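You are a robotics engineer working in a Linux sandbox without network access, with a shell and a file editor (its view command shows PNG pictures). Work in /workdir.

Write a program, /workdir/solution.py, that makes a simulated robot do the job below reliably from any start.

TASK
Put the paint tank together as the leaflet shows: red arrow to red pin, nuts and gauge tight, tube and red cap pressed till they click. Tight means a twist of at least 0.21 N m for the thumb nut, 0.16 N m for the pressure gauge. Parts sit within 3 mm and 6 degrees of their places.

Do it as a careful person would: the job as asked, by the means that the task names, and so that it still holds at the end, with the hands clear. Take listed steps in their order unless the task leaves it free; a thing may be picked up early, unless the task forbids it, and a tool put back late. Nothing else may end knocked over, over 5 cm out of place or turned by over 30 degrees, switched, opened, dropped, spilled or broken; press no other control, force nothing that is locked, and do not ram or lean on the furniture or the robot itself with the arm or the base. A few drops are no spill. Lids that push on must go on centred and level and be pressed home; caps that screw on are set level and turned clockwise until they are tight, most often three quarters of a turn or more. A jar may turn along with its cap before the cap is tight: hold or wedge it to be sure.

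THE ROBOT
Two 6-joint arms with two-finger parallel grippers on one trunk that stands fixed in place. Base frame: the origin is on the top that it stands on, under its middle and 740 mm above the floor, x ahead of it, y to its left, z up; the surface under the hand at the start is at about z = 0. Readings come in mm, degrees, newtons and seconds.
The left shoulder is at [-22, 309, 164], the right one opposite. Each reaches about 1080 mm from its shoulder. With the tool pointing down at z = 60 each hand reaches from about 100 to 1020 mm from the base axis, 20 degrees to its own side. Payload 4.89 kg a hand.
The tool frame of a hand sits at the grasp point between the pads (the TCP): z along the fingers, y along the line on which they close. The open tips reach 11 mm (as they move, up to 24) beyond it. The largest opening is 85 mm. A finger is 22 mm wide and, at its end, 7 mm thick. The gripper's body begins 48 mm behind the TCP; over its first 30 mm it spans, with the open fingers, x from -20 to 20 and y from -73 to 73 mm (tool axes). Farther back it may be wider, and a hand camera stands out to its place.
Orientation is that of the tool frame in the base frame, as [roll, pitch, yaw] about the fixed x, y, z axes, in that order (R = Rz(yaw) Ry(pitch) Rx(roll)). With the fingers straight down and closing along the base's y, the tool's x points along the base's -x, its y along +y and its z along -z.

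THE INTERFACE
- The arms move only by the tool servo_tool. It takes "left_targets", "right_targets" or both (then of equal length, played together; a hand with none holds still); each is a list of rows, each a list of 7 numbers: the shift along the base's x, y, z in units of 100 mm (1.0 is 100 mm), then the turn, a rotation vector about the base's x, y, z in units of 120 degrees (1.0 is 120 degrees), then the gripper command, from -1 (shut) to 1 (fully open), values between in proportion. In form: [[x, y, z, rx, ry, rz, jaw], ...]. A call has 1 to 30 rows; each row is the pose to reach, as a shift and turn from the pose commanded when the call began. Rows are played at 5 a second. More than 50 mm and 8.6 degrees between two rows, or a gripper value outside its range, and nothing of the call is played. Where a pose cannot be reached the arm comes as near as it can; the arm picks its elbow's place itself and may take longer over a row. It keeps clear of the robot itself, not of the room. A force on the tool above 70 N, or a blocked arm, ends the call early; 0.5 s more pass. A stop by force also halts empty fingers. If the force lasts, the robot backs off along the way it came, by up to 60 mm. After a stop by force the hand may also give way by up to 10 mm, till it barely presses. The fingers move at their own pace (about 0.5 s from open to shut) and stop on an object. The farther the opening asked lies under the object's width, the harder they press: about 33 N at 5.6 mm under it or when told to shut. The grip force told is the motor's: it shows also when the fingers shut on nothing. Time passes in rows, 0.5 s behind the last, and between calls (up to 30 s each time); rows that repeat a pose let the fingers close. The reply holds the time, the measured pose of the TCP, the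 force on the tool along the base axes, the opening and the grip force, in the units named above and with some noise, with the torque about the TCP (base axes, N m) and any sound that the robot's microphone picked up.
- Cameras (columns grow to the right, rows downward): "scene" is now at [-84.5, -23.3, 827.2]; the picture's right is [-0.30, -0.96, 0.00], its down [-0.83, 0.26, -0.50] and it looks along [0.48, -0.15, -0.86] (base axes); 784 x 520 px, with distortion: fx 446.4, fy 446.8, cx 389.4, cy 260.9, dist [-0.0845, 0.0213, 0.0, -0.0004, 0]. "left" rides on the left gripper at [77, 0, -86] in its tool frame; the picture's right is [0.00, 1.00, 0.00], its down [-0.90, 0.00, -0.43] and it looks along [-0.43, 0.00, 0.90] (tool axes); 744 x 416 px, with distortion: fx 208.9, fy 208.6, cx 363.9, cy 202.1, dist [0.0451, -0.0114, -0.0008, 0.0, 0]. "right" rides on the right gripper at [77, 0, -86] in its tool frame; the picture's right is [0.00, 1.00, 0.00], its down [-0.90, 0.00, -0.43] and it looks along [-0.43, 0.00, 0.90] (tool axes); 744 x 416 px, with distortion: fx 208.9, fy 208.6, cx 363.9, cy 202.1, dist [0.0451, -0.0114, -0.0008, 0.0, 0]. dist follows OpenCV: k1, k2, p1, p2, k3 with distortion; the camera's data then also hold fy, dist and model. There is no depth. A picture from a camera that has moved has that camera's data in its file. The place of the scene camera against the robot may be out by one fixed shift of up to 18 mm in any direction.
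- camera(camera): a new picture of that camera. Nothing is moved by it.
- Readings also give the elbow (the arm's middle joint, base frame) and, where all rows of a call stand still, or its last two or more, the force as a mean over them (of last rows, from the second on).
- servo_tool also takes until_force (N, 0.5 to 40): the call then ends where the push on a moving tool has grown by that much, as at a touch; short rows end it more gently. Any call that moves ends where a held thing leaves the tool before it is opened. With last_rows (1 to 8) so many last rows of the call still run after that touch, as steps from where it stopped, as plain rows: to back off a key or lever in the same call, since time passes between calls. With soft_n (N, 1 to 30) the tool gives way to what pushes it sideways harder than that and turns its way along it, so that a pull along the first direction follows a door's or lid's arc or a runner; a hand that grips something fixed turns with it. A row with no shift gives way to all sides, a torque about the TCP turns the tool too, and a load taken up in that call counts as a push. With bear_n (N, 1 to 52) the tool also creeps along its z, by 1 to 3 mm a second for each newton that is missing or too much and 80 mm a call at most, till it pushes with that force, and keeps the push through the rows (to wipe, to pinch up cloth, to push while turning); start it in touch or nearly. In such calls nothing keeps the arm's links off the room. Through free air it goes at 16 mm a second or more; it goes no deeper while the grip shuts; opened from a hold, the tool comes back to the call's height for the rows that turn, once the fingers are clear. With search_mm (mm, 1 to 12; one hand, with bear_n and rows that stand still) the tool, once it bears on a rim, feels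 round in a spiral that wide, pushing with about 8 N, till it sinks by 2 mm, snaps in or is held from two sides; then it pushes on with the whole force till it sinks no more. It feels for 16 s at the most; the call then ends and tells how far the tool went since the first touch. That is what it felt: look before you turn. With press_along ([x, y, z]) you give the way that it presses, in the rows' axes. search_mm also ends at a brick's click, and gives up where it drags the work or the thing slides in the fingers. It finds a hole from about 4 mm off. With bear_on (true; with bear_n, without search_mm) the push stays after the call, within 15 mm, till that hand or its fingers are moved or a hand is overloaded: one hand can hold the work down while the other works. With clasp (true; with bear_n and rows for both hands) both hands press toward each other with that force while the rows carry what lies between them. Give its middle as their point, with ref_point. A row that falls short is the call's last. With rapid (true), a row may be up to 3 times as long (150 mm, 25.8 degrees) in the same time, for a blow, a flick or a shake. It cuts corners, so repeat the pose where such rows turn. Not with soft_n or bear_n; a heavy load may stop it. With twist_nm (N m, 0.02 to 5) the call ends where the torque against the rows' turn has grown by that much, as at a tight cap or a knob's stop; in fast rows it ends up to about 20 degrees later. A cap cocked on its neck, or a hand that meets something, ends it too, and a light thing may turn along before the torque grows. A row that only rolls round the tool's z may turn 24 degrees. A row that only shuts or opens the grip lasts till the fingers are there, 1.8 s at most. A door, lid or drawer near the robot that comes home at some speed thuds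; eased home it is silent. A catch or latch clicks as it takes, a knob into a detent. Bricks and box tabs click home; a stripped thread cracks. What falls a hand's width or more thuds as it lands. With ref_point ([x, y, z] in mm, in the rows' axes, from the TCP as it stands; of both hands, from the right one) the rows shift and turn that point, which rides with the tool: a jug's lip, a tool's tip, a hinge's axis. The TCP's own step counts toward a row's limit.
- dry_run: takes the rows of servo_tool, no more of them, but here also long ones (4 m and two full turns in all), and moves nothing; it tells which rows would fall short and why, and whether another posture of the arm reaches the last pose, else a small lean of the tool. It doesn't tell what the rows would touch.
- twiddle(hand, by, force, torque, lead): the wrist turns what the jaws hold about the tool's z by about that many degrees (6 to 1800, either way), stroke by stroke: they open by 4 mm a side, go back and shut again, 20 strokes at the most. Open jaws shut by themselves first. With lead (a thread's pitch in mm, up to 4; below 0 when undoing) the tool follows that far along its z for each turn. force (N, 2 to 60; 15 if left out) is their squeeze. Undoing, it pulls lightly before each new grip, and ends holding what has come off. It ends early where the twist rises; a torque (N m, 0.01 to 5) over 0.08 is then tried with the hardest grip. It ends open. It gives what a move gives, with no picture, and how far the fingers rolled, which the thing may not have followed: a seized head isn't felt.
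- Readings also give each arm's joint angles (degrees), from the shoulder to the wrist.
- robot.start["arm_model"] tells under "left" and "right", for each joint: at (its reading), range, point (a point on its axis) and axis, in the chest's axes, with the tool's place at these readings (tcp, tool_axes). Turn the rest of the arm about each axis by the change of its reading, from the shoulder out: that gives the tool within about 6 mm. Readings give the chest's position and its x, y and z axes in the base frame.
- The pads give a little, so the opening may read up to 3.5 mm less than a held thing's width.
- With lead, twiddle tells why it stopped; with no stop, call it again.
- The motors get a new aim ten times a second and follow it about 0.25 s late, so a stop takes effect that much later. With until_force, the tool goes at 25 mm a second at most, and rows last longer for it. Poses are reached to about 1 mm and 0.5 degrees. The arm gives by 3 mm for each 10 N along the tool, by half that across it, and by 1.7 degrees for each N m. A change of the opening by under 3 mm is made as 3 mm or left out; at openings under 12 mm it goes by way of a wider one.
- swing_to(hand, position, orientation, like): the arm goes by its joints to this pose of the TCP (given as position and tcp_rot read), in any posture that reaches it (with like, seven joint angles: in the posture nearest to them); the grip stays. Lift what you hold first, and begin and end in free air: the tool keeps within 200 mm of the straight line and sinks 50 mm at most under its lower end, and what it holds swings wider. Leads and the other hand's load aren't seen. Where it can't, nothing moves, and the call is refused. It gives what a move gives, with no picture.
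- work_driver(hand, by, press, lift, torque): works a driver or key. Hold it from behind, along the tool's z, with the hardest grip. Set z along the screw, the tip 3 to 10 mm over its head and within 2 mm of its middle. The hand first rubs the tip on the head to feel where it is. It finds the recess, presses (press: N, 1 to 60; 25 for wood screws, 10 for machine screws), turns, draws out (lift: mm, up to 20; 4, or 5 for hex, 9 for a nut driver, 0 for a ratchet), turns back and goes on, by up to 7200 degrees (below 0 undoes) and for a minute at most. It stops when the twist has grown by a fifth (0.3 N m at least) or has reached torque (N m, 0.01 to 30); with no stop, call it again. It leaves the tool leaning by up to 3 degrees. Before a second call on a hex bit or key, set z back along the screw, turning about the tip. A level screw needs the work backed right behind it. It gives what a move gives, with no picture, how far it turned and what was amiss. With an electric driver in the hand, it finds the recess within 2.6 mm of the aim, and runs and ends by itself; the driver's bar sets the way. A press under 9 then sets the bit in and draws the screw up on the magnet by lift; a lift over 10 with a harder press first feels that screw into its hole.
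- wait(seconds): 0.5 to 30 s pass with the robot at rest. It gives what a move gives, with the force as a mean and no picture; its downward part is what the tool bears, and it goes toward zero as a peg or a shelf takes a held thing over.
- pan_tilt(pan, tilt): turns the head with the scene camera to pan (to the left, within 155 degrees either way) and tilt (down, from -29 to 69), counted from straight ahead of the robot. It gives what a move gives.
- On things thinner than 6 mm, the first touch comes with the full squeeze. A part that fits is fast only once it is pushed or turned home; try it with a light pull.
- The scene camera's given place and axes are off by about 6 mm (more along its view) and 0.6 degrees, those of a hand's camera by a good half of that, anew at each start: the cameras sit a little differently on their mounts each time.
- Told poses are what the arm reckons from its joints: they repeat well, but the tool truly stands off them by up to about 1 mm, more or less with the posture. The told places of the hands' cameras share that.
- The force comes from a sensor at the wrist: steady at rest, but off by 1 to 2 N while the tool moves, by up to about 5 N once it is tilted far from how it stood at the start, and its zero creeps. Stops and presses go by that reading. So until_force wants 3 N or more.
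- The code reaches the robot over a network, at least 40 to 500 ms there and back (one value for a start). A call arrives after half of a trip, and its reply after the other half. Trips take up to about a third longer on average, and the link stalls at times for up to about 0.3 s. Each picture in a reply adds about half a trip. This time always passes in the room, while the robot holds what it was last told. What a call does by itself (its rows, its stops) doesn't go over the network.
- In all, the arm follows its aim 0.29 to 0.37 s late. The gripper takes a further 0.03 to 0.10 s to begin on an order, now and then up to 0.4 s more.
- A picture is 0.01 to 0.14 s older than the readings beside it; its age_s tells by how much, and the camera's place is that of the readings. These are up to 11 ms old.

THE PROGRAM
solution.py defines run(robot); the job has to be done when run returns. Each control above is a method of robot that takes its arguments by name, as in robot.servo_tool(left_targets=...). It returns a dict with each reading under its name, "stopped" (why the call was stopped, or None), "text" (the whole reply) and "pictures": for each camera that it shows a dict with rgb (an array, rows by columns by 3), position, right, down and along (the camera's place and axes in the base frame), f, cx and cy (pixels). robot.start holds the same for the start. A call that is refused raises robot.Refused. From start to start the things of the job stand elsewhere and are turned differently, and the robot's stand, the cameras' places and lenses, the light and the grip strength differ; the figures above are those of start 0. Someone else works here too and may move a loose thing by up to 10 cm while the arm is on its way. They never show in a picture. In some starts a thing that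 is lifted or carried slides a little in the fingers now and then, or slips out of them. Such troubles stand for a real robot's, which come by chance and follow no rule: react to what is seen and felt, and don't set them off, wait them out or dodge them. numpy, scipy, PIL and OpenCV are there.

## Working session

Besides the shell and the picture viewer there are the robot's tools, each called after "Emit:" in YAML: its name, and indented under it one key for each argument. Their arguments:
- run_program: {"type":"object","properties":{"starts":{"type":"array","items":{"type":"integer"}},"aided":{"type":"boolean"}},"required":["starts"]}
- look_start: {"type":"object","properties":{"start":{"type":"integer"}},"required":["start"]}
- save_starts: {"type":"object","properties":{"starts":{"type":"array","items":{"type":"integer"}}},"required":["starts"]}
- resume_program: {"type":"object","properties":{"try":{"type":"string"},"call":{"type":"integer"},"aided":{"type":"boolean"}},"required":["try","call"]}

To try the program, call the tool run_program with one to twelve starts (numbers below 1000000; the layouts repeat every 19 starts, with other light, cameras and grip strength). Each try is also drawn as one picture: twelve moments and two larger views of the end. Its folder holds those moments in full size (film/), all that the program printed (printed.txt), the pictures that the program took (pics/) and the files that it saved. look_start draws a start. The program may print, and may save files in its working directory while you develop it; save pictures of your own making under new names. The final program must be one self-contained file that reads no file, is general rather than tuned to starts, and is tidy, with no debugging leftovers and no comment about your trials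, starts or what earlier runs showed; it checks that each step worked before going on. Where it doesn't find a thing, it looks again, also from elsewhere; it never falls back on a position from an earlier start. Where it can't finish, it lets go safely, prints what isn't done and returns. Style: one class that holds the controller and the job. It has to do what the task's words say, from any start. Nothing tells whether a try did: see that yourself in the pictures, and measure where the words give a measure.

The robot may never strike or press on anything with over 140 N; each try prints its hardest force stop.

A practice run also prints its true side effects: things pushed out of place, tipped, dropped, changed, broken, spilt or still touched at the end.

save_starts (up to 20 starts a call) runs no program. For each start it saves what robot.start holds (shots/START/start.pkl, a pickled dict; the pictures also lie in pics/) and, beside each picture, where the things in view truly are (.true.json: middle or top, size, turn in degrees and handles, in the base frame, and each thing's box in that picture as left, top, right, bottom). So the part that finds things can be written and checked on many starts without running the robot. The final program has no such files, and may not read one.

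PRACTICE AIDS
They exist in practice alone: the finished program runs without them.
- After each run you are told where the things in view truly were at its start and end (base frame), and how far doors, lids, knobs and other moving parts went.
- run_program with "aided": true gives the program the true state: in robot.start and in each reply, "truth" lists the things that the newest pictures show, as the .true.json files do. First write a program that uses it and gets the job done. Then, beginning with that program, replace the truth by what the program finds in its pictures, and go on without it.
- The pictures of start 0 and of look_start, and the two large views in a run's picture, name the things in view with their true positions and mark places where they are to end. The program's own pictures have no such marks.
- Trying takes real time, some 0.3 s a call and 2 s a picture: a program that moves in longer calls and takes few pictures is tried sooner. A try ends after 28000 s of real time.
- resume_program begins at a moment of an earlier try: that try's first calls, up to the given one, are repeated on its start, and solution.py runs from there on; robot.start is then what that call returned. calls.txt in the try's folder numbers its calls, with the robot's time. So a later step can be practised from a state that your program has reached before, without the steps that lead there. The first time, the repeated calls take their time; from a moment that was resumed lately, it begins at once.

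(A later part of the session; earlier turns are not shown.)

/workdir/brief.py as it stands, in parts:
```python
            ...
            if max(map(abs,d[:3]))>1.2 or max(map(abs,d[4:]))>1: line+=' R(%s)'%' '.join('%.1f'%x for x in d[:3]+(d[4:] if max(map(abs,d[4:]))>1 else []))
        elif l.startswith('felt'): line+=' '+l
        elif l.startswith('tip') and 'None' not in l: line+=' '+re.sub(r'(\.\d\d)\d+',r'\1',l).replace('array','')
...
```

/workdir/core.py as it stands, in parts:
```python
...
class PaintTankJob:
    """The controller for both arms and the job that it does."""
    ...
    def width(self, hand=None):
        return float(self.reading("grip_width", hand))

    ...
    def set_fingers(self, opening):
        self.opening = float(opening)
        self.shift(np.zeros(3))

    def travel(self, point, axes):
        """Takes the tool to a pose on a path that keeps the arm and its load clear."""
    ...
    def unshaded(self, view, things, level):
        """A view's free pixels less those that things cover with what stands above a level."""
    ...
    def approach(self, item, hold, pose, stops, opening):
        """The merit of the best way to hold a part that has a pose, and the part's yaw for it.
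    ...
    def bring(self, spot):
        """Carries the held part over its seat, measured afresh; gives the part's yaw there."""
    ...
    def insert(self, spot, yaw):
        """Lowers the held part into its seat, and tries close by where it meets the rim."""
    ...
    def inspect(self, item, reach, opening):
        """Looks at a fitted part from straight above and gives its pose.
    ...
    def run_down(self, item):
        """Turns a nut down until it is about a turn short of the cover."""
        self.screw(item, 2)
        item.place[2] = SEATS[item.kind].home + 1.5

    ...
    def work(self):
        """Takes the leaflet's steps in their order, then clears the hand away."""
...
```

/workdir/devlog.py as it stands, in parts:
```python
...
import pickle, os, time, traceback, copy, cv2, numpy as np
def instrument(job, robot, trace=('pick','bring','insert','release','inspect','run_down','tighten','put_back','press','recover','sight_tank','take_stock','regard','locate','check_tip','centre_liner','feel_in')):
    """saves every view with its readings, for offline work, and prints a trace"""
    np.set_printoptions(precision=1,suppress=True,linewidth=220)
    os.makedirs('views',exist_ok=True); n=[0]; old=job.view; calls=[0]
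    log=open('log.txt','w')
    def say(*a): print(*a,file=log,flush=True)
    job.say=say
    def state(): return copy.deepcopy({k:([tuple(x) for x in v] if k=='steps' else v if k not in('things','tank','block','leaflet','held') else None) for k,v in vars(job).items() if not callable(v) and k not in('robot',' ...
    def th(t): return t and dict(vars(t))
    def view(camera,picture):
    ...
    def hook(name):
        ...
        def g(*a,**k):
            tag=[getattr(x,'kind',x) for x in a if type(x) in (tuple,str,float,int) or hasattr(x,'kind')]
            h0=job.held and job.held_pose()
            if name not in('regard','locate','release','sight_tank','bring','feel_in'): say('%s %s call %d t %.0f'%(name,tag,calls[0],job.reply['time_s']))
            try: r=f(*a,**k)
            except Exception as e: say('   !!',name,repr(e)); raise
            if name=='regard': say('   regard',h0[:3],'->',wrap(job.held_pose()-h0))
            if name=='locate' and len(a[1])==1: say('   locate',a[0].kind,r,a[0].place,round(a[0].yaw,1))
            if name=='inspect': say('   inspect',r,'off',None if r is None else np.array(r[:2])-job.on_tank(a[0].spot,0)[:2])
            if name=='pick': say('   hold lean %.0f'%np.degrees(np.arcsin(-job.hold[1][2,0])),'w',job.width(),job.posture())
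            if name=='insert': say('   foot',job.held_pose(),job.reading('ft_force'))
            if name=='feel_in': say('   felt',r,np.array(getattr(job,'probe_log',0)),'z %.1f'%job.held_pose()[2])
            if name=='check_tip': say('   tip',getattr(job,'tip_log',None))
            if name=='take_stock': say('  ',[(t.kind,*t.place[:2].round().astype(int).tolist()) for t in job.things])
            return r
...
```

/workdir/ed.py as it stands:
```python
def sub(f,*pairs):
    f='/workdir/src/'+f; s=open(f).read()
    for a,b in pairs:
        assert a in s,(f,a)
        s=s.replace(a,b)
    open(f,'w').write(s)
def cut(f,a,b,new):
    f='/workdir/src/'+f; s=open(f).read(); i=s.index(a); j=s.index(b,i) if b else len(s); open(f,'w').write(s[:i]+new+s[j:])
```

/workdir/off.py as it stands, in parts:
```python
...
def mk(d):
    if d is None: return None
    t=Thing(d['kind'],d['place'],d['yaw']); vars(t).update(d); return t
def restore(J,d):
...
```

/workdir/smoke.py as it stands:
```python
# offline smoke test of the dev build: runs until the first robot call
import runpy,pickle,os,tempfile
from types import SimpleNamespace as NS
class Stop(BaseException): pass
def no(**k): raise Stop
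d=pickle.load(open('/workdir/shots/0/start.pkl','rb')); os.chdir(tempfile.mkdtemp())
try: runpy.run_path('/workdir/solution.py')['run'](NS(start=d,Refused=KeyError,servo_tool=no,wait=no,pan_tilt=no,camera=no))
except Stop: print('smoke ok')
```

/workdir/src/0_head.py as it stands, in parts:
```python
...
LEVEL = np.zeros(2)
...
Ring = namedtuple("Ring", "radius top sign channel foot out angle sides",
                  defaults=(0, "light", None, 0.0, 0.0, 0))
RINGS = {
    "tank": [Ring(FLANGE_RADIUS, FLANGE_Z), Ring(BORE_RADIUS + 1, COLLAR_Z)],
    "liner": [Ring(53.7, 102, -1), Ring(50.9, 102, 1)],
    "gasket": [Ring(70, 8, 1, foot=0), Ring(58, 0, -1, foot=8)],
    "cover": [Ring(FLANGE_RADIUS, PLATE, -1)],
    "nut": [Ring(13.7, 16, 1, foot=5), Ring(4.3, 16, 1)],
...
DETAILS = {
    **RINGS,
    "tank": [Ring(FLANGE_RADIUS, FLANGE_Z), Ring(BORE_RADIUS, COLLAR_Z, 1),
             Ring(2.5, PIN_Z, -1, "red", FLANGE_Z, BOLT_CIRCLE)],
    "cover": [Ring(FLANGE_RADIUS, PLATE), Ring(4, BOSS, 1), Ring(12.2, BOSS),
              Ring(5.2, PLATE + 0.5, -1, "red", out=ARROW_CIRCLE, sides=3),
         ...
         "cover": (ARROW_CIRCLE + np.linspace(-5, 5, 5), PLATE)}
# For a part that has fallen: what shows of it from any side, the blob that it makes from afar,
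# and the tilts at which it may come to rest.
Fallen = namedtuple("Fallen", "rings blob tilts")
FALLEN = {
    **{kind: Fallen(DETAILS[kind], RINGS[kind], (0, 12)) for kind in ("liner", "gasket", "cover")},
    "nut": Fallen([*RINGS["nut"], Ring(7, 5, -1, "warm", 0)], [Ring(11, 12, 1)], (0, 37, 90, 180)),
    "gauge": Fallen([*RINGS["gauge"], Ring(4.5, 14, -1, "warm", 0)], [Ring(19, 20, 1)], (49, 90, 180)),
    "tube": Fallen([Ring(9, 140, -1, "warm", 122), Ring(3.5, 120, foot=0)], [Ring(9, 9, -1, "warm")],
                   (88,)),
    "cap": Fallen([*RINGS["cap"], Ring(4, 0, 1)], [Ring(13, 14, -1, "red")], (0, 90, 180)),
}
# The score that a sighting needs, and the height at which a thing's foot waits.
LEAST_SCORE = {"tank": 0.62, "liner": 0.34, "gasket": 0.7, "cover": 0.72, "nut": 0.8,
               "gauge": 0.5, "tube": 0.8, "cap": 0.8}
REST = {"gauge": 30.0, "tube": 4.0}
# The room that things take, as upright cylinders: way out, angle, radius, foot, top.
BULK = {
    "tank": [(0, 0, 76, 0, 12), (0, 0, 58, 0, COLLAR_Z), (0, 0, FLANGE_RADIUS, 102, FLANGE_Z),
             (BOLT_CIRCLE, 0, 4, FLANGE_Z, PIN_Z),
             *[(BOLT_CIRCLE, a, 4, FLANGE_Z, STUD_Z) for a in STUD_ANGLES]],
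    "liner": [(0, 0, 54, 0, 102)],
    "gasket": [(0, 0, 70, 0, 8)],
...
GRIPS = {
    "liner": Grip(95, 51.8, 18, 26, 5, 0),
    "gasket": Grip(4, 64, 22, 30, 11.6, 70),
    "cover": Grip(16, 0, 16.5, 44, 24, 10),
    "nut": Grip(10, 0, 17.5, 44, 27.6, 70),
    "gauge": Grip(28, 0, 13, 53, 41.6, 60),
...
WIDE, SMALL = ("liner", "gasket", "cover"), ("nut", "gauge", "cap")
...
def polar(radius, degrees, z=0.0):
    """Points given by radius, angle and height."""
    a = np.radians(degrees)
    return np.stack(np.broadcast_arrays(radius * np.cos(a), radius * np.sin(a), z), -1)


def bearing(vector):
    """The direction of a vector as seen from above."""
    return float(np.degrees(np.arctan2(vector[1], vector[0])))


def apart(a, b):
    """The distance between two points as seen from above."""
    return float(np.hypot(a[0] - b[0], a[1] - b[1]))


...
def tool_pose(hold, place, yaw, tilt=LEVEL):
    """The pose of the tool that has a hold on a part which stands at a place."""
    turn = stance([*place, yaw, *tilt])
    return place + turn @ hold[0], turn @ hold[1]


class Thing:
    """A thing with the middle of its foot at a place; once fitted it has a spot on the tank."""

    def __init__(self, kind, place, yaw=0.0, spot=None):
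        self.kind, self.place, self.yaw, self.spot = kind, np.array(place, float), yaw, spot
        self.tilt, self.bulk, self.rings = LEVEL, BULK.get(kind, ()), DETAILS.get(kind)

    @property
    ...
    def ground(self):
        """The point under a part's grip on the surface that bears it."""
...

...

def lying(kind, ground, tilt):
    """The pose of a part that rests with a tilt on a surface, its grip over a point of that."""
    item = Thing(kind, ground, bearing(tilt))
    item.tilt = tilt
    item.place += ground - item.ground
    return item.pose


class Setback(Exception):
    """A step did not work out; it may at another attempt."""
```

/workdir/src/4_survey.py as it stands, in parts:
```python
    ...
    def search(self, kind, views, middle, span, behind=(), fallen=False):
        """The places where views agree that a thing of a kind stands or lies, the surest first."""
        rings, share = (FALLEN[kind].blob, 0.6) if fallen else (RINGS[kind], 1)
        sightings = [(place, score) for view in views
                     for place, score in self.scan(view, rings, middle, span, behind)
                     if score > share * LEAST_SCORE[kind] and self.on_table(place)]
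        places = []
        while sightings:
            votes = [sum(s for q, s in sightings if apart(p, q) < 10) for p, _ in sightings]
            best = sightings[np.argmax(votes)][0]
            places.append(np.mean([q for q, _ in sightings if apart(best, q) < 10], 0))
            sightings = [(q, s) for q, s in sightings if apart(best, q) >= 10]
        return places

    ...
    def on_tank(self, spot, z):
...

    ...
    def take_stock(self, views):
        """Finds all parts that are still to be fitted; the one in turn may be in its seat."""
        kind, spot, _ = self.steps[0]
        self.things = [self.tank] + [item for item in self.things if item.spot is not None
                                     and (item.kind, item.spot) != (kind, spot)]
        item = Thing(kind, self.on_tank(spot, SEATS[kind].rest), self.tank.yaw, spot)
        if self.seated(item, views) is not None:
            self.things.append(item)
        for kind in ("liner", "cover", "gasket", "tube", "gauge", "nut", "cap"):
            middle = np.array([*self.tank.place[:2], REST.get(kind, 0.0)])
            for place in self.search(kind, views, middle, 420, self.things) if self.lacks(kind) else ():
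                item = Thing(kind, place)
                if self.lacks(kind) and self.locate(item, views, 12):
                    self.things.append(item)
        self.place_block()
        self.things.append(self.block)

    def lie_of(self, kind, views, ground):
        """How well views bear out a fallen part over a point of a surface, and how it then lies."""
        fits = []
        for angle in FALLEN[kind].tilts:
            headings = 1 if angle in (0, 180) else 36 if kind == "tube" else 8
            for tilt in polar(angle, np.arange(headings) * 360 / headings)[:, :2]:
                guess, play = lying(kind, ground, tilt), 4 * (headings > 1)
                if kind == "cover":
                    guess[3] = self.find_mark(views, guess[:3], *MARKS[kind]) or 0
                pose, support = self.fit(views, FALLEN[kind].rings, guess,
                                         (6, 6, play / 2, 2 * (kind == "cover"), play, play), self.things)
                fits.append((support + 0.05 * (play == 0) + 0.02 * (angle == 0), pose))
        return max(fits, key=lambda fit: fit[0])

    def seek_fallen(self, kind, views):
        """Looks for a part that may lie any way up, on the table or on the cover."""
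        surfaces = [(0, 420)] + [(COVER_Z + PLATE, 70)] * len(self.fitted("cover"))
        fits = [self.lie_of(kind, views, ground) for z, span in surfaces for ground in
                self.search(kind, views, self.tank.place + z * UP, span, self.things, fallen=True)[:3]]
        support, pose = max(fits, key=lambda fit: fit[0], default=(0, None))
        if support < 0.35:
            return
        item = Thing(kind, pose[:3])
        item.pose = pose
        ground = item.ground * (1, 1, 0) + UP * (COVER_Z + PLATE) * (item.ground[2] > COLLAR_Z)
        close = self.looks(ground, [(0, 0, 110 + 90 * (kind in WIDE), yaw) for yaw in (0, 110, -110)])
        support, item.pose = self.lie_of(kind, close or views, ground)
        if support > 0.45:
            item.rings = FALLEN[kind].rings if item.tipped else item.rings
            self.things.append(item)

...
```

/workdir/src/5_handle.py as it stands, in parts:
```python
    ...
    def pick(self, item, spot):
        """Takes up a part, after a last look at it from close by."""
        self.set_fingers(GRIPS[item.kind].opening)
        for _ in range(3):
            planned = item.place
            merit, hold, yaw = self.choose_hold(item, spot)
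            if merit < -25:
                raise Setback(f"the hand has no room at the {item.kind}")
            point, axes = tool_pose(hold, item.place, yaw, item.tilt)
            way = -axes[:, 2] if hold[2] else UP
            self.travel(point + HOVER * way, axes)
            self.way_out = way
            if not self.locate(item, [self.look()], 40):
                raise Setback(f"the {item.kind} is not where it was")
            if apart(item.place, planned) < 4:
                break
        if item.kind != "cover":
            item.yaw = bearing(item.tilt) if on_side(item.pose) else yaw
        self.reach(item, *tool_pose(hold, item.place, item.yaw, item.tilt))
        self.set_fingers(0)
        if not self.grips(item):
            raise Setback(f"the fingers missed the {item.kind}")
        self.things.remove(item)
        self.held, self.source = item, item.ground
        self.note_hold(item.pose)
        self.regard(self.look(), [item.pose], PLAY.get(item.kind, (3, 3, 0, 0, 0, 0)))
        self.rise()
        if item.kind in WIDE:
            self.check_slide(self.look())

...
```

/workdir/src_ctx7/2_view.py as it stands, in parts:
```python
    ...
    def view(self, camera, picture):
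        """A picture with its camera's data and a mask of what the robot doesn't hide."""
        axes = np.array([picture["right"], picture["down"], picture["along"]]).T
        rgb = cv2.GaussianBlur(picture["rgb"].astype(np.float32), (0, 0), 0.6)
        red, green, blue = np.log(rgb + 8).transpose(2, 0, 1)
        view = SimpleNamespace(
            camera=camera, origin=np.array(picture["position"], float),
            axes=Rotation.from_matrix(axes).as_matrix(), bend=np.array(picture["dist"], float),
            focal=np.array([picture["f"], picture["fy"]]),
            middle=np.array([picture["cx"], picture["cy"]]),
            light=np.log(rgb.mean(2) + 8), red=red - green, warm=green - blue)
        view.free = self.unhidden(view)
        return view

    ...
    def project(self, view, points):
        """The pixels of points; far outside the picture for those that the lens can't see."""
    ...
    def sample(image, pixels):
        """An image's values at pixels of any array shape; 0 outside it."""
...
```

```bash
cd /workdir && cat > /tmp/e.py <<'E'
from ed import *
cut('0_head.py','# For a part that has fallen','# The score that a sighting','''# For a part that has fallen: what shows of it from any side, the blob that it makes from afar,
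# the score that this needs, and the tilts at which the part may come to rest.
Fallen = namedtuple("Fallen", "rings blob least tilts")
FALLEN = {
    "liner": Fallen(DETAILS["liner"], RINGS["liner"], 0.2, (0, 12)),
    "gasket": Fallen(DETAILS["gasket"], RINGS["gasket"], 0.35, (0, 12)),
    "cover": Fallen(DETAILS["cover"], RINGS["cover"], 0.35, (0, 12)),
    "nut": Fallen([*RINGS["nut"], Ring(7, 5, -1, "warm", 0)], [Ring(12, 12, -1, "dark")], 0.5,
                  (0, 37, 90, 180)),
    "gauge": Fallen([*RINGS["gauge"], Ring(4.5, 14, -1, "warm", 0)], [Ring(19, 20, -1, "dark")], 0.45,
                    (49, 90, 180)),
    "tube": Fallen([Ring(9, 140, -1, "warm", 122), Ring(3.5, 120, foot=0)], [Ring(9, 9, -1, "warm")],
                   0.5, (88,)),
    "cap": Fallen([*RINGS["cap"], Ring(4, 0, 1)], [Ring(13, 14, -1, "red")], 0.55, (0, 90, 180)),
}
''')
sub('2_view.py',('''            light=np.log(rgb.mean(2) + 8), red=red - green, warm=green - blue)''','''            light=np.log(rgb.mean(2) + 8), dark=-np.log(rgb.max(2) + 8), red=red - green,
            warm=green - blue)'''))
sub('4_survey.py',('''        rings, share = (FALLEN[kind].blob, 0.6) if fallen else (RINGS[kind], 1)
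''','''        rings, least = FALLEN[kind][1:3] if fallen else (RINGS[kind], LEAST_SCORE[kind])
'''),('score > share * LEAST_SCORE[kind] and','score > least and'),
('''        fits = []
        for angle in FALLEN''','''        def sight(view):
            free = self.unshaded(view, self.things, ground[2])
            shown = self.sample(free, self.project(view, ground + polar(12, np.arange(0, 360, 45), 12)))
            return shown.mean() / np.linalg.norm(view.origin - ground)

        views, fits = sorted(views, key=sight)[-3:], []
        for angle in FALLEN'''),
('fallen=True)[:3]]','fallen=True)[:4]]'))
E
python /tmp/e.py && ./mk.sh tail_quick.py && python t_fall.py
cat > tail_fall.py <<'E'

def run(robot):
    import sys; sys.path.insert(0,'/workdir'); import devlog
    J=PaintTankJob(robot)
    J.run_down=lambda item: J.inspect(item, GRIPS[item.kind].height+GRIPS[item.kind].depth, GRIPS[item.kind].opening)
    J.tighten=lambda item: item.kind=='gauge' and J.run_down(item)
    devlog.instrument(J,robot)
    rng=np.random.default_rng(int(1000*np.abs(robot.start['pictures']['scene']['position']).sum()))
    todo=dict(DROPS); bring=J.bring; done=set()
    def drop(spot):
        item=J.held; key=(item.kind,spot)
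        if key in done or not todo.get(item.kind): return bring(spot)
        done.add(key); todo[item.kind]-=1
        for _ in range(200):
            a=rng.uniform(0,1); p=a*J.source+(1-a)*J.on_tank(spot,0)+rng.normal(0,30,3)*(1,1,0)
            p[2]=rng.uniform(150,260); lean=0 if item.kind in('tube','gauge')+WIDE else rng.uniform(0,LEAN)
            pose=np.r_[p,J.tank.yaw,polar(min(lean,24),rng.uniform(0,360))[:2]*max(lean/24,1)]
            if item.kind in WIDE and apart(p,J.tank.place)<150: continue
            m,yaw=J.approach(item,(*J.hold[:2],False),pose,(0,20),J.width())
            if m>5: break
        J.travel(*tool_pose(J.hold,pose[:3],yaw,pose[4:]))
        J.say('DROP',item.kind,pose)
        J.held=None; J.set_fingers(J.width()+10)
        raise Setback('forced drop of '+item.kind)
    J.bring=drop
    J.work()
E
python - <<'E'
import re
s=open('/workdir/devlog.py').read()
s=s.replace("'centre_liner','feel_in')","'centre_liner','feel_in','seek_fallen','lie_of')")
s=s.replace("'bring','feel_in'): say","'bring','feel_in','lie_of'): say")
s=s.replace("            if name=='check_tip'","            if name=='lie_of': say('   lie',a[0],len(a[1]),a[2],'%.2f'%r[0],r[1][:3],'tilt %.0f'%np.hypot(*r[1][4:]))\n            if name=='check_tip'")
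open('/workdir/devlog.py','w').write(s)
s=open('/workdir/brief.py').read()
s=s.replace("        elif l.startswith('felt')","        elif l.startswith('DROP'): line+=' DROP'\n        elif l.startswith('lie') and int(l.split()[2])<=3: line+=' LIE '+l.split(']',1)[1]\n        elif l.startswith('seek_fallen'): line+=' SEEK'\n        elif l.startswith('felt')")
open('/workdir/brief.py','w').write(s)
E
(echo "DROPS=dict(nut=3,gauge=1,tube=1,cap=1); LEAN=90"; cat tail_fall.py) > /tmp/tail.py; ./mk.sh /tmp/tail.py; python smoke.py
```

```text
[('tank', 328, -244), ('liner', 454, -433), ('cover', 415, -33), ('gasket', 303, -439), ('tube', 475, -563), ('gauge', 406, -570), ('nut', 450, -170), ('nut', 468, -224), ('nut', 499, -173), ('cap', 252, 67), ('block', 441, -567)]
runs/028_start40 nut [363.0, -125.0, 14.0] 82 -160.0
    [ 362.2 -124.9    0. ] 0.72 [ 362.7 -124.5   14.5] tilt 81 head 116 5s
    [ 451.3 -183.7    0. ] 0.23 [ 449.6 -181.6    8.1] tilt 58 head -61 8s
    [ 500.3 -187.2    0. ] 0.42 [ 499.5 -186.3   -1.7] tilt 90 head -92 11s
    [-16.3 128.5   0. ] 0.19 [-13.8 123.3   9.4] tilt 45 head -179 15s
runs/028_start40 cap [253.0, 65.0, 10.0] 180 -128.0
    [253.1  67.3   0. ] 1.04 [252.5  66.1  10. ] tilt 180 head -90 2s
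    [256.4  51.2   0. ] 1.04 [252.5  66.1  10. ] tilt 180 head -90 4s
    [ 710.7 -551.5    0. ] 0.38 [ 748.6 -588.6  -34.8] tilt 79 head -96 5s
    [ 723.3 -608.9    0. ] 0.95 [ 881.8 -830.7 -167.4] tilt 75 head -126 7s
[('tank', 328, -144), ('cover', 434, 77), ('gasket', 247, -376), ('nut', 297, 38), ('nut', 511, -190), ('nut', 233, -9), ('nut', 160, 19), ('block', 171, 1)]
runs/028_start45 liner [388.0, -319.0, 60.0] 13 -144.0
    [ 391.6 -307.7    0. ] 0.96 [ 388.5 -318.2   60.2] tilt 13 head 69 1s
    [ 392.6 -331.7    0. ] 0.96 [ 388.5 -318.2   60.2] tilt 13 head 69 2s
runs/028_start45 gauge [421.0, -400.0, 15.0] 49 -148.0
    [312.1 214.3   0. ] 0.38 [312.6 212.7  10.2] tilt 61 head 88 5s
    [ 417.8 -389.8    0. ] 0.39 [ 420.1 -395.5    4.6] tilt 89 head -69 10s
    [-110.7   84.8    0. ] 0.26 [-79.9  65.   45.2] tilt 95 head -111 14s
    [-96.7 136.6   0. ] 0.22 [-31.6  88.6  84.8] tilt 140 head -0 19s
runs/028_start45 tube [70.0, 141.0, 7.0] 88 -156.0
    [ 47.  200.5   0. ] 0.96 [ 67.6 145.7   5.9] tilt 90 head 112 7s
smoke ok
```

```bash
cd /workdir && cat > /tmp/e.py <<'E'
from ed import *
sub('4_survey.py',('''                fits.append((support + 0.05 * (play == 0) + 0.02 * (angle == 0), pose))
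''','''                support *= np.abs(standing(kind, pose).ground - ground).max() < 15
                fits.append((support + 0.05 * (play == 0) + 0.02 * (angle == 0), pose))
'''),
('''        item = Thing(kind, pose[:3])
        item.pose = pose
''','''        item = standing(kind, pose)
'''))
sub('0_head.py',('''def lying(kind, ground, tilt):
    """The pose of a part that rests with a tilt on a surface, its grip over a point of that."""
    item = Thing(kind, ground, bearing(tilt))
    item.tilt = tilt
    item.place += ground - item.ground
    return item.pose
''','''def lying(kind, ground, tilt):
    """The pose of a part that rests with a tilt on a surface, its grip over a point of that."""
    return np.r_[ground - Thing(kind, (0, 0, 0), tilt=tilt).ground, bearing(tilt), tilt]
'''),
('''    def __init__(self, kind, place, yaw=0.0, spot=None):
        self.kind, self.place, self.yaw, self.spot = kind, np.array(place, float), yaw, spot
        self.tilt, self.bulk, self.rings = LEVEL, BULK.get(kind, ()), DETAILS.get(kind)
''','''    def __init__(self, kind, place, yaw=0.0, tilt=LEVEL, spot=None):
        self.kind, self.spot = kind, spot
        self.place, self.yaw, self.tilt = np.array(place, float), yaw, tilt
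        self.bulk, self.rings = BULK.get(kind, ()), DETAILS.get(kind)
'''))
sub('4_survey.py',('standing(kind, pose).ground','Thing(kind, pose[:3], tilt=pose[4:]).ground'),
('item = standing(kind, pose)','item = Thing(kind, pose[:3], tilt=pose[4:])'),
('self.tank.yaw, spot)','self.tank.yaw, spot=spot)'))
E
python /tmp/e.py && ./mk.sh /tmp/tail.py && python smoke.py && python t_fall.py | grep -A2 runs/ && OMP_NUM_THREADS=1 python fake.py 0 13 4 16
```

```text
smoke ok
runs/028_start40 nut [363.0, -125.0, 14.0] 82 -160.0
    [ 362.2 -124.9    0. ] 0.72 [ 362.7 -124.5   14.5] tilt 81 head 116 5s
    [ 451.3 -183.7    0. ] 0.23 [ 449.6 -181.6    8.1] tilt 58 head -61 8s
--
runs/028_start40 cap [253.0, 65.0, 10.0] 180 -128.0
    [253.1  67.3   0. ] 1.04 [252.5  66.1  10. ] tilt 180 head -90 3s
    [256.4  51.2   0. ] 1.04 [252.5  66.1  10. ] tilt 180 head -90 4s
--
runs/028_start45 liner [388.0, -319.0, 60.0] 13 -144.0
    [ 391.6 -307.7    0. ] 0.96 [ 388.5 -318.2   60.2] tilt 13 head 69 1s
    [ 392.6 -331.7    0. ] 0.07 [ 392.5 -308.7   51. ] tilt 0 head 0 3s
runs/028_start45 gauge [421.0, -400.0, 15.0] 49 -148.0
    [312.1 214.3   0. ] 0.38 [312.6 212.7  10.2] tilt 61 head 88 6s
    [ 417.8 -389.8    0. ] 0.32 [ 417.6 -386.4   12.6] tilt 8 head 86 11s
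--
runs/028_start45 tube [70.0, 141.0, 7.0] 88 -156.0
    [ 47.  200.5   0. ] 0.96 [ 67.6 145.7   5.9] tilt 90 head 112 7s
 0 views 8 lin 7/-0 gas 7/-0 cov 7/+0 nut 6/-10 nut 7/+0 nut 7/-0 nut 6/-0 gau 5/-15 tub 3/+25 cap 5/-30  rows 1980 cpu 19
13 views 8 lin 6/+0 gas 6/+0 cov 7/-0 nut 7/+0 nut 7/-0 nut 6/-0 nut -2/-70![ 192 -411] gau -24/-40![ 338 -686] tub 4/-15 cap -17/-70![ 111 -614]  rows 2046 cpu 35
 4 views 8 lin 7/-0 gas 6/-10 cov 7/-0 nut 6/-10 nut 6/-0 nut 6/-0 nut 6/-0 gau 5/-20 tub 3/+25 cap -19/+30![ 428 -538]  rows 2005 cpu 25
16 views 8 lin 7/+0 gas 6/-15 cov 7/-0 nut 6/-10 nut 6/-0 nut 6/+5 nut 5/-15 gau 5/-20 tub 4/+20 cap -16/-25![ 632 -478]  rows 2010 cpu 29
```

```bash
cd /workdir && sed -i 's/if merit < -25:/if merit < -45:/' src/5_handle.py && ./mk.sh /tmp/tail.py && python smoke.py
```

```text
smoke ok
```

Emit:
run_program:
  starts: [44,47]
  aided: true

```text
start 44: the program crashed; ended at 8 s after 5 calls; force stops 0; side effects: none; picture: runs/030_start44/film.png
truly, at the start (base frame, mm): tank liner middle [394.0, -621.0, 51.0], turned -100.0 degrees; rubber gasket middle [182.0, -705.0, 4.0], turned -26.0 degrees; tank cover middle [436.0, -225.0, 20.0], turned -91.0 degrees; thumb nut middle [283.0, -240.0, 8.0], turned 172.0 degrees; thumb nut middle [292.0, -124.0, 8.0], turned 173.0 degrees; thumb nut middle [176.0, -347.0, 8.0], turned 70.0 degrees; thumb nut middle [260.0, -296.0, 8.0], turned 92.0 degrees; pressure gauge middle [380.0, -799.0, 49.0], turned -86.0 degrees; pickup tube middle [450.0, -794.0, 77.0], turned -86.0 degrees; regulator cap middle [621.0, -704.0, 10.0], turned 64.0 degrees; paint tank middle [328.0, -445.0, 71.0], turned -90.0 degrees; leaflet middle [642.0, -445.0, 133.0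], turned -90.0 degrees; red scrap tray middle [378.0, -15.0, 14.0], turned -90.0 degrees; mangled spike middle [438.0, 160.0, 46.0], turned -90.0 degrees; fitting block middle [415.0, -797.0, 20.0], turned -86.0 degrees; mangled spike middle [258.0, 160.0, 46.0], turned -90.0 degrees
truly, at the end (base frame, mm): tank liner middle [394.0, -621.0, 51.0], turned -100.0 degrees; rubber gasket middle [182.0, -705.0, 4.0], turned -26.0 degrees; tank cover middle [436.0, -225.0, 20.0], turned -91.0 degrees; thumb nut middle [283.0, -240.0, 8.0], turned 172.0 degrees; thumb nut middle [292.0, -124.0, 8.0], turned 173.0 degrees; thumb nut middle [176.0, -347.0, 8.0], turned 70.0 degrees; thumb nut middle [260.0, -296.0, 8.0], turned 92.0 degrees; pressure gauge middle [380.0, -799.0, 49.0], turned -86.0 degrees; pickup tube middle [450.0, -794.0, 77.0], turned -86.0 degrees; paint tank middle [328.0, -445.0, 71.0], turned -90.0 degrees; leaflet middle [642.0, -445.0, 133.0], turned -90.0 degrees; short shutter middle [348.0, 300.0, 67.0], turned -90.0 degrees; fitting block middle [415.0, -797.0, 20.0], turned -86.0 degrees
Traceback (most recent call last):
  File "solution.py", line 1541, in run
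    J.work()
    ~~~~~~^^
  File "solution.py", line 1501, in work
    self.attempt_step(attempt)
    ~~~~~~~~~~~~~~~~~^^^^^^^^^
  File "solution.py", line 1491, in attempt_step
    self.survey(stray)
    ~~~~~~~~~~~^^^^^^^
  File "solution.py", line 1084, in survey
    views = self.tour(stray)
  File "solution.py", line 968, in tour
    return self.looks(self.tank.place,
           ~~~~~~~~~~^^^^^^^^^^^^^^^^^
  File "solution.py", line 954, in looks
    views.append(self.look_from(place + offset, yaw))
                 ~~~~~~~~~~~~~~^^^^^^^^^^^^^^^^^^^^^
  File "solution.py", line 946, in look_from
    return self.look()
           ~~~~~~~~~^^
  File "solution.py", line 586, in look
    return self.view(camera, self.robot.camera(camera=camera)["pictures"][camera])
           ~~~~~~~~~^^^^^^^^^^^^^^^^^^^^^^^^^^^^^^^^^^^^^^^^^^^^^^^^^^^^^^^^^^^^^^
  File "/workdir/devlog.py", line 17, in view
    pickle.dump(dict(camera=camera,picture=p,reply=r,state=state(),who=who,things=[th(t) for t in job.things],held=th(job.held),leaflet=th(job.leaflet),truth=last.get('truth'),call=calls[0]),open('views/%03d.pkl'%n[0],'wb')); v.n=n[0]
    ~~~~~~~~~~~^^^^^^^^^^^^^^^^^^^^^^^^^^^^^^^^^^^^^^^^^^^^^^^^^^^^^^^^^^^^^^^^^^^^^^^^^^^^^^^^^^^^^^^^^^^^^^^^^^^^^^^^^^^^^^^^^^^^^^^^^^^^^^^^^^^^^^^^^^^^^^^^^^^^^^^^^^^^^^^^^^^^^^^^^^^^^^^^^^^^^^^^^^^^^^^^^^^^^^^^^^^^^^^^^
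_pickle.PicklingError: Can't pickle <class '<run_path>.Ring'>: import of module '<run_path>' failed

start 47: the program crashed; ended at 8 s after 5 calls; force stops 0; side effects: none; picture: runs/030_start47/film.png
truly, at the start (base frame, mm): tank liner middle [469.0, -317.0, 51.0], turned -85.0 degrees; rubber gasket middle [286.0, -345.0, 4.0], turned -111.0 degrees; tank cover middle [412.0, 89.0, 20.0], turned -95.0 degrees; thumb nut middle [140.0, 134.0, 8.0], turned -91.0 degrees; thumb nut middle [501.0, -119.0, 8.0], turned 53.0 degrees; thumb nut middle [188.0, 17.0, 8.0], turned 116.0 degrees; thumb nut middle [117.0, 11.0, 8.0], turned -157.0 degrees; pressure gauge middle [437.0, -434.0, 49.0], turned -104.0 degrees; pickup tube middle [505.0, -452.0, 77.0], turned -104.0 degrees; regulator cap middle [203.0, -484.0, 10.0], turned -111.0 degrees; leaflet middle [642.0, -133.0, 133.0], turned -89.0 degrees; paint tank middle [328.0, -145.0, 71.0], turned -90.0 degrees; fitting block middle [471.0, -443.0, 20.0], turned -104.0 degrees
truly, at the end (base frame, mm): tank liner middle [469.0, -317.0, 51.0], turned -85.0 degrees; rubber gasket middle [286.0, -345.0, 4.0], turned -111.0 degrees; tank cover middle [412.0, 89.0, 20.0], turned -95.0 degrees; thumb nut middle [140.0, 134.0, 8.0], turned -91.0 degrees; thumb nut middle [501.0, -119.0, 8.0], turned 53.0 degrees; thumb nut middle [188.0, 17.0, 8.0], turned 116.0 degrees; thumb nut middle [117.0, 11.0, 8.0], turned -157.0 degrees; pressure gauge middle [437.0, -434.0, 49.0], turned -104.0 degrees; pickup tube middle [505.0, -452.0, 77.0], turned -104.0 degrees; regulator cap middle [203.0, -484.0, 10.0], turned -111.0 degrees; paint tank middle [328.0, -145.0, 71.0], turned -90.0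 degrees; leaflet middle [642.0, -133.0, 133.0], turned -89.0 degrees; fitting block middle [471.0, -443.0, 20.0], turned -104.0 degrees; mangled spike middle [438.0, 460.0, 46.0], turned -90.0 degrees; mangled spike middle [258.0, 460.0, 46.0], turned -90.0 degrees; short shutter middle [348.0, 600.0, 67.0], turned -90.0 degrees
Traceback (most recent call last):
  File "solution.py", line 1541, in run
    J.work()
    ~~~~~~^^
  File "solution.py", line 1501, in work
    self.attempt_step(attempt)
    ~~~~~~~~~~~~~~~~~^^^^^^^^^
  File "solution.py", line 1491, in attempt_step
    self.survey(stray)
    ~~~~~~~~~~~^^^^^^^
  File "solution.py", line 1084, in survey
    views = self.tour(stray)
  File "solution.py", line 968, in tour
    return self.looks(self.tank.place,
           ~~~~~~~~~~^^^^^^^^^^^^^^^^^
  File "solution.py", line 954, in looks
    views.append(self.look_from(place + offset, yaw))
                 ~~~~~~~~~~~~~~^^^^^^^^^^^^^^^^^^^^^
  File "solution.py", line 946, in look_from
    return self.look()
           ~~~~~~~~~^^
  File "solution.py", line 586, in look
    return self.view(camera, self.robot.camera(camera=camera)["pictures"][camera])
           ~~~~~~~~~^^^^^^^^^^^^^^^^^^^^^^^^^^^^^^^^^^^^^^^^^^^^^^^^^^^^^^^^^^^^^^
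  File "/workdir/devlog.py", line 17, in view
    pickle.dump(dict(camera=camera,picture=p,reply=r,state=state(),who=who,things=[th(t) for t in job.things],held=th(job.held),leaflet=th(job.leaflet),truth=last.get('truth'),call=calls[0]),open('views/%03d.pkl'%n[0],'wb')); v.n=n[0]
    ~~~~~~~~~~~^^^^^^^^^^^^^^^^^^^^^^^^^^^^^^^^^^^^^^^^^^^^^^^^^^^^^^^^^^^^^^^^^^^^^^^^^^^^^^^^^^^^^^^^^^^^^^^^^^^^^^^^^^^^^^^^^^^^^^^^^^^^^^^^^^^^^^^^^^^^^^^^^^^^^^^^^^^^^^^^^^^^^^^^^^^^^^^^^^^^^^^^^^^^^^^^^^^^^^^^^^^^^^^^^
_pickle.PicklingError: Can't pickle <class '<run_path>.Ring'>: import of module '<run_path>' failed
```

```bash
cd /workdir && sed -i 's/def th(t): return t and dict(vars(t))/def th(t): return t and {k:v for k,v in vars(t).items() if k!="rings"}/' devlog.py && python - <<'E'
s=open('/workdir/off.py').read()
s=s.replace("vars(t).update(d); return t","vars(t).update(d); t.bulk=BULK.get(t.kind,())\n    if t.tipped: t.rings=FALLEN[t.kind].rings\n    return t")
open('/workdir/off.py','w').write(s)
E
python smoke.py
```

```text
smoke ok
```

Emit:
run_program:
  starts: [44,47]
  aided: true

```text
start 44: the program ran to its end; ended at 1803 s after 797 calls; force stops 0; side effects: none; picture: runs/031_start44/film.png
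truly, at the start (base frame, mm): tank liner middle [394.0, -621.0, 51.0], turned -100.0 degrees; rubber gasket middle [182.0, -705.0, 4.0], turned -26.0 degrees; tank cover middle [436.0, -225.0, 20.0], turned -91.0 degrees; thumb nut middle [283.0, -240.0, 8.0], turned 172.0 degrees; thumb nut middle [292.0, -124.0, 8.0], turned 173.0 degrees; thumb nut middle [176.0, -347.0, 8.0], turned 70.0 degrees; thumb nut middle [260.0, -296.0, 8.0], turned 92.0 degrees; pressure gauge middle [380.0, -799.0, 49.0], turned -86.0 degrees; pickup tube middle [450.0, -794.0, 77.0], turned -86.0 degrees; regulator cap middle [621.0, -704.0, 10.0], turned 64.0 degrees; paint tank middle [328.0, -445.0, 71.0], turned -90.0 degrees; leaflet middle [642.0, -445.0, 133.0], turned -90.0 degrees; red scrap tray middle [378.0, -15.0, 14.0], turned -90.0 degrees; mangled spike middle [438.0, 160.0, 46.0], turned -90.0 degrees; fitting block middle [415.0, -797.0, 20.0], turned -86.0 degrees; mangled spike middle [258.0, 160.0, 46.0], turned -90.0 degrees
truly, at the end (base frame, mm): tank liner middle [332.0, -446.0, 63.0], turned -81.0 degrees; rubber gasket middle [330.0, -446.0, 116.0], turned -47.0 degrees; tank cover middle [331.0, -446.0, 140.0], turned -92.0 degrees; thumb nut middle [273.0, -500.0, 141.0], turned 113.0 degrees; thumb nut middle [117.0, -342.0, 13.0], turned 21.0 degrees; thumb nut middle [385.0, -503.0, 141.0], turned 124.0 degrees; thumb nut middle [388.0, -392.0, 141.0], turned 118.0 degrees; pressure gauge middle [380.0, -799.0, 49.0], turned -86.0 degrees; pickup tube middle [450.0, -794.0, 77.0], turned -86.0 degrees; regulator cap middle [621.0, -704.0, 10.0], turned 64.0 degrees; short shutter middle [348.0, 300.0, 67.0], turned -90.0 degrees; paint tank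 middle [330.0, -446.0, 71.0], turned -92.0 degrees
setback: forced drop of nut
setback: forced drop of nut
setback: forced drop of nut
setback: the hand has no room at the nut
setback: the hand has no room at the nut
setback: the hand has no room at the nut
setback: no nut is to be seen
setback: the hand has no room at the nut
setback: the hand has no room at the nut
setback: the hand has no room at the nut
setback: the hand has no room at the nut
setback: the hand has no room at the nut
setback: the hand has no room at the nut
setback: the hand has no room at the nut
setback: the hand has no room at the nut
not done: nut (run_down), nut (tighten), nut (tighten), nut (tighten), nut (tighten), gauge (tighten), tube (press), cap (press)

start 47: the program ran to its end; ended at 1994 s after 932 calls; force stops 0; side effects: none; picture: runs/031_start47/film.png
truly, at the start (base frame, mm): tank liner middle [469.0, -317.0, 51.0], turned -85.0 degrees; rubber gasket middle [286.0, -345.0, 4.0], turned -111.0 degrees; tank cover middle [412.0, 89.0, 20.0], turned -95.0 degrees; thumb nut middle [140.0, 134.0, 8.0], turned -91.0 degrees; thumb nut middle [501.0, -119.0, 8.0], turned 53.0 degrees; thumb nut middle [188.0, 17.0, 8.0], turned 116.0 degrees; thumb nut middle [117.0, 11.0, 8.0], turned -157.0 degrees; pressure gauge middle [437.0, -434.0, 49.0], turned -104.0 degrees; pickup tube middle [505.0, -452.0, 77.0], turned -104.0 degrees; regulator cap middle [203.0, -484.0, 10.0], turned -111.0 degrees; leaflet middle [642.0, -133.0, 133.0], turned -89.0 degrees; paint tank middle [328.0, -145.0, 71.0], turned -90.0 degrees; fitting block middle [471.0, -443.0, 20.0], turned -104.0 degrees
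truly, at the end (base frame, mm): tank liner middle [328.0, -144.0, 63.0], turned -17.0 degrees; rubber gasket middle [328.0, -144.0, 116.0], turned -151.0 degrees; tank cover middle [327.0, -145.0, 140.0], turned -90.0 degrees; thumb nut middle [272.0, -201.0, 141.0], turned -81.0 degrees; thumb nut middle [272.0, -89.0, 141.0], turned 56.0 degrees; thumb nut middle [384.0, -200.0, 141.0], turned 95.0 degrees; thumb nut middle [384.0, -89.0, 141.0], turned 8.0 degrees; pressure gauge middle [327.0, -192.0, 161.0], turned -140.0 degrees; pickup tube middle [394.0, -278.0, 7.0], turned -144.0 degrees; regulator cap middle [203.0, -484.0, 10.0], turned -111.0 degrees; mangled spike middle [438.0, 460.0, 46.0], turned -90.0 degrees; mangled spike middle [258.0, 460.0, 46.0], turned -90.0 degrees; short shutter middle [348.0, 600.0, 67.0], turned -90.0 degrees; paint tank middle [328.0, -145.0, 71.0], turned -90.0 degrees
setback: forced drop of nut
setback: forced drop of nut
setback: the nut has left the fingers
setback: forced drop of nut
setback: no nut is to be seen
setback: forced drop of gauge
setback: no gauge is to be seen
setback: forced drop of tube
setback: the hand has no room at the tube
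setback: the hand has no room at the tube
setback: the hand has no room at the tube
setback: the hand has no room at the tube
setback: the hand has no room at the tube
setback: the hand has no room at the tube
setback: the hand has no room at the tube
setback: the hand has no room at the tube
not done: tube (press), cap (press)
```

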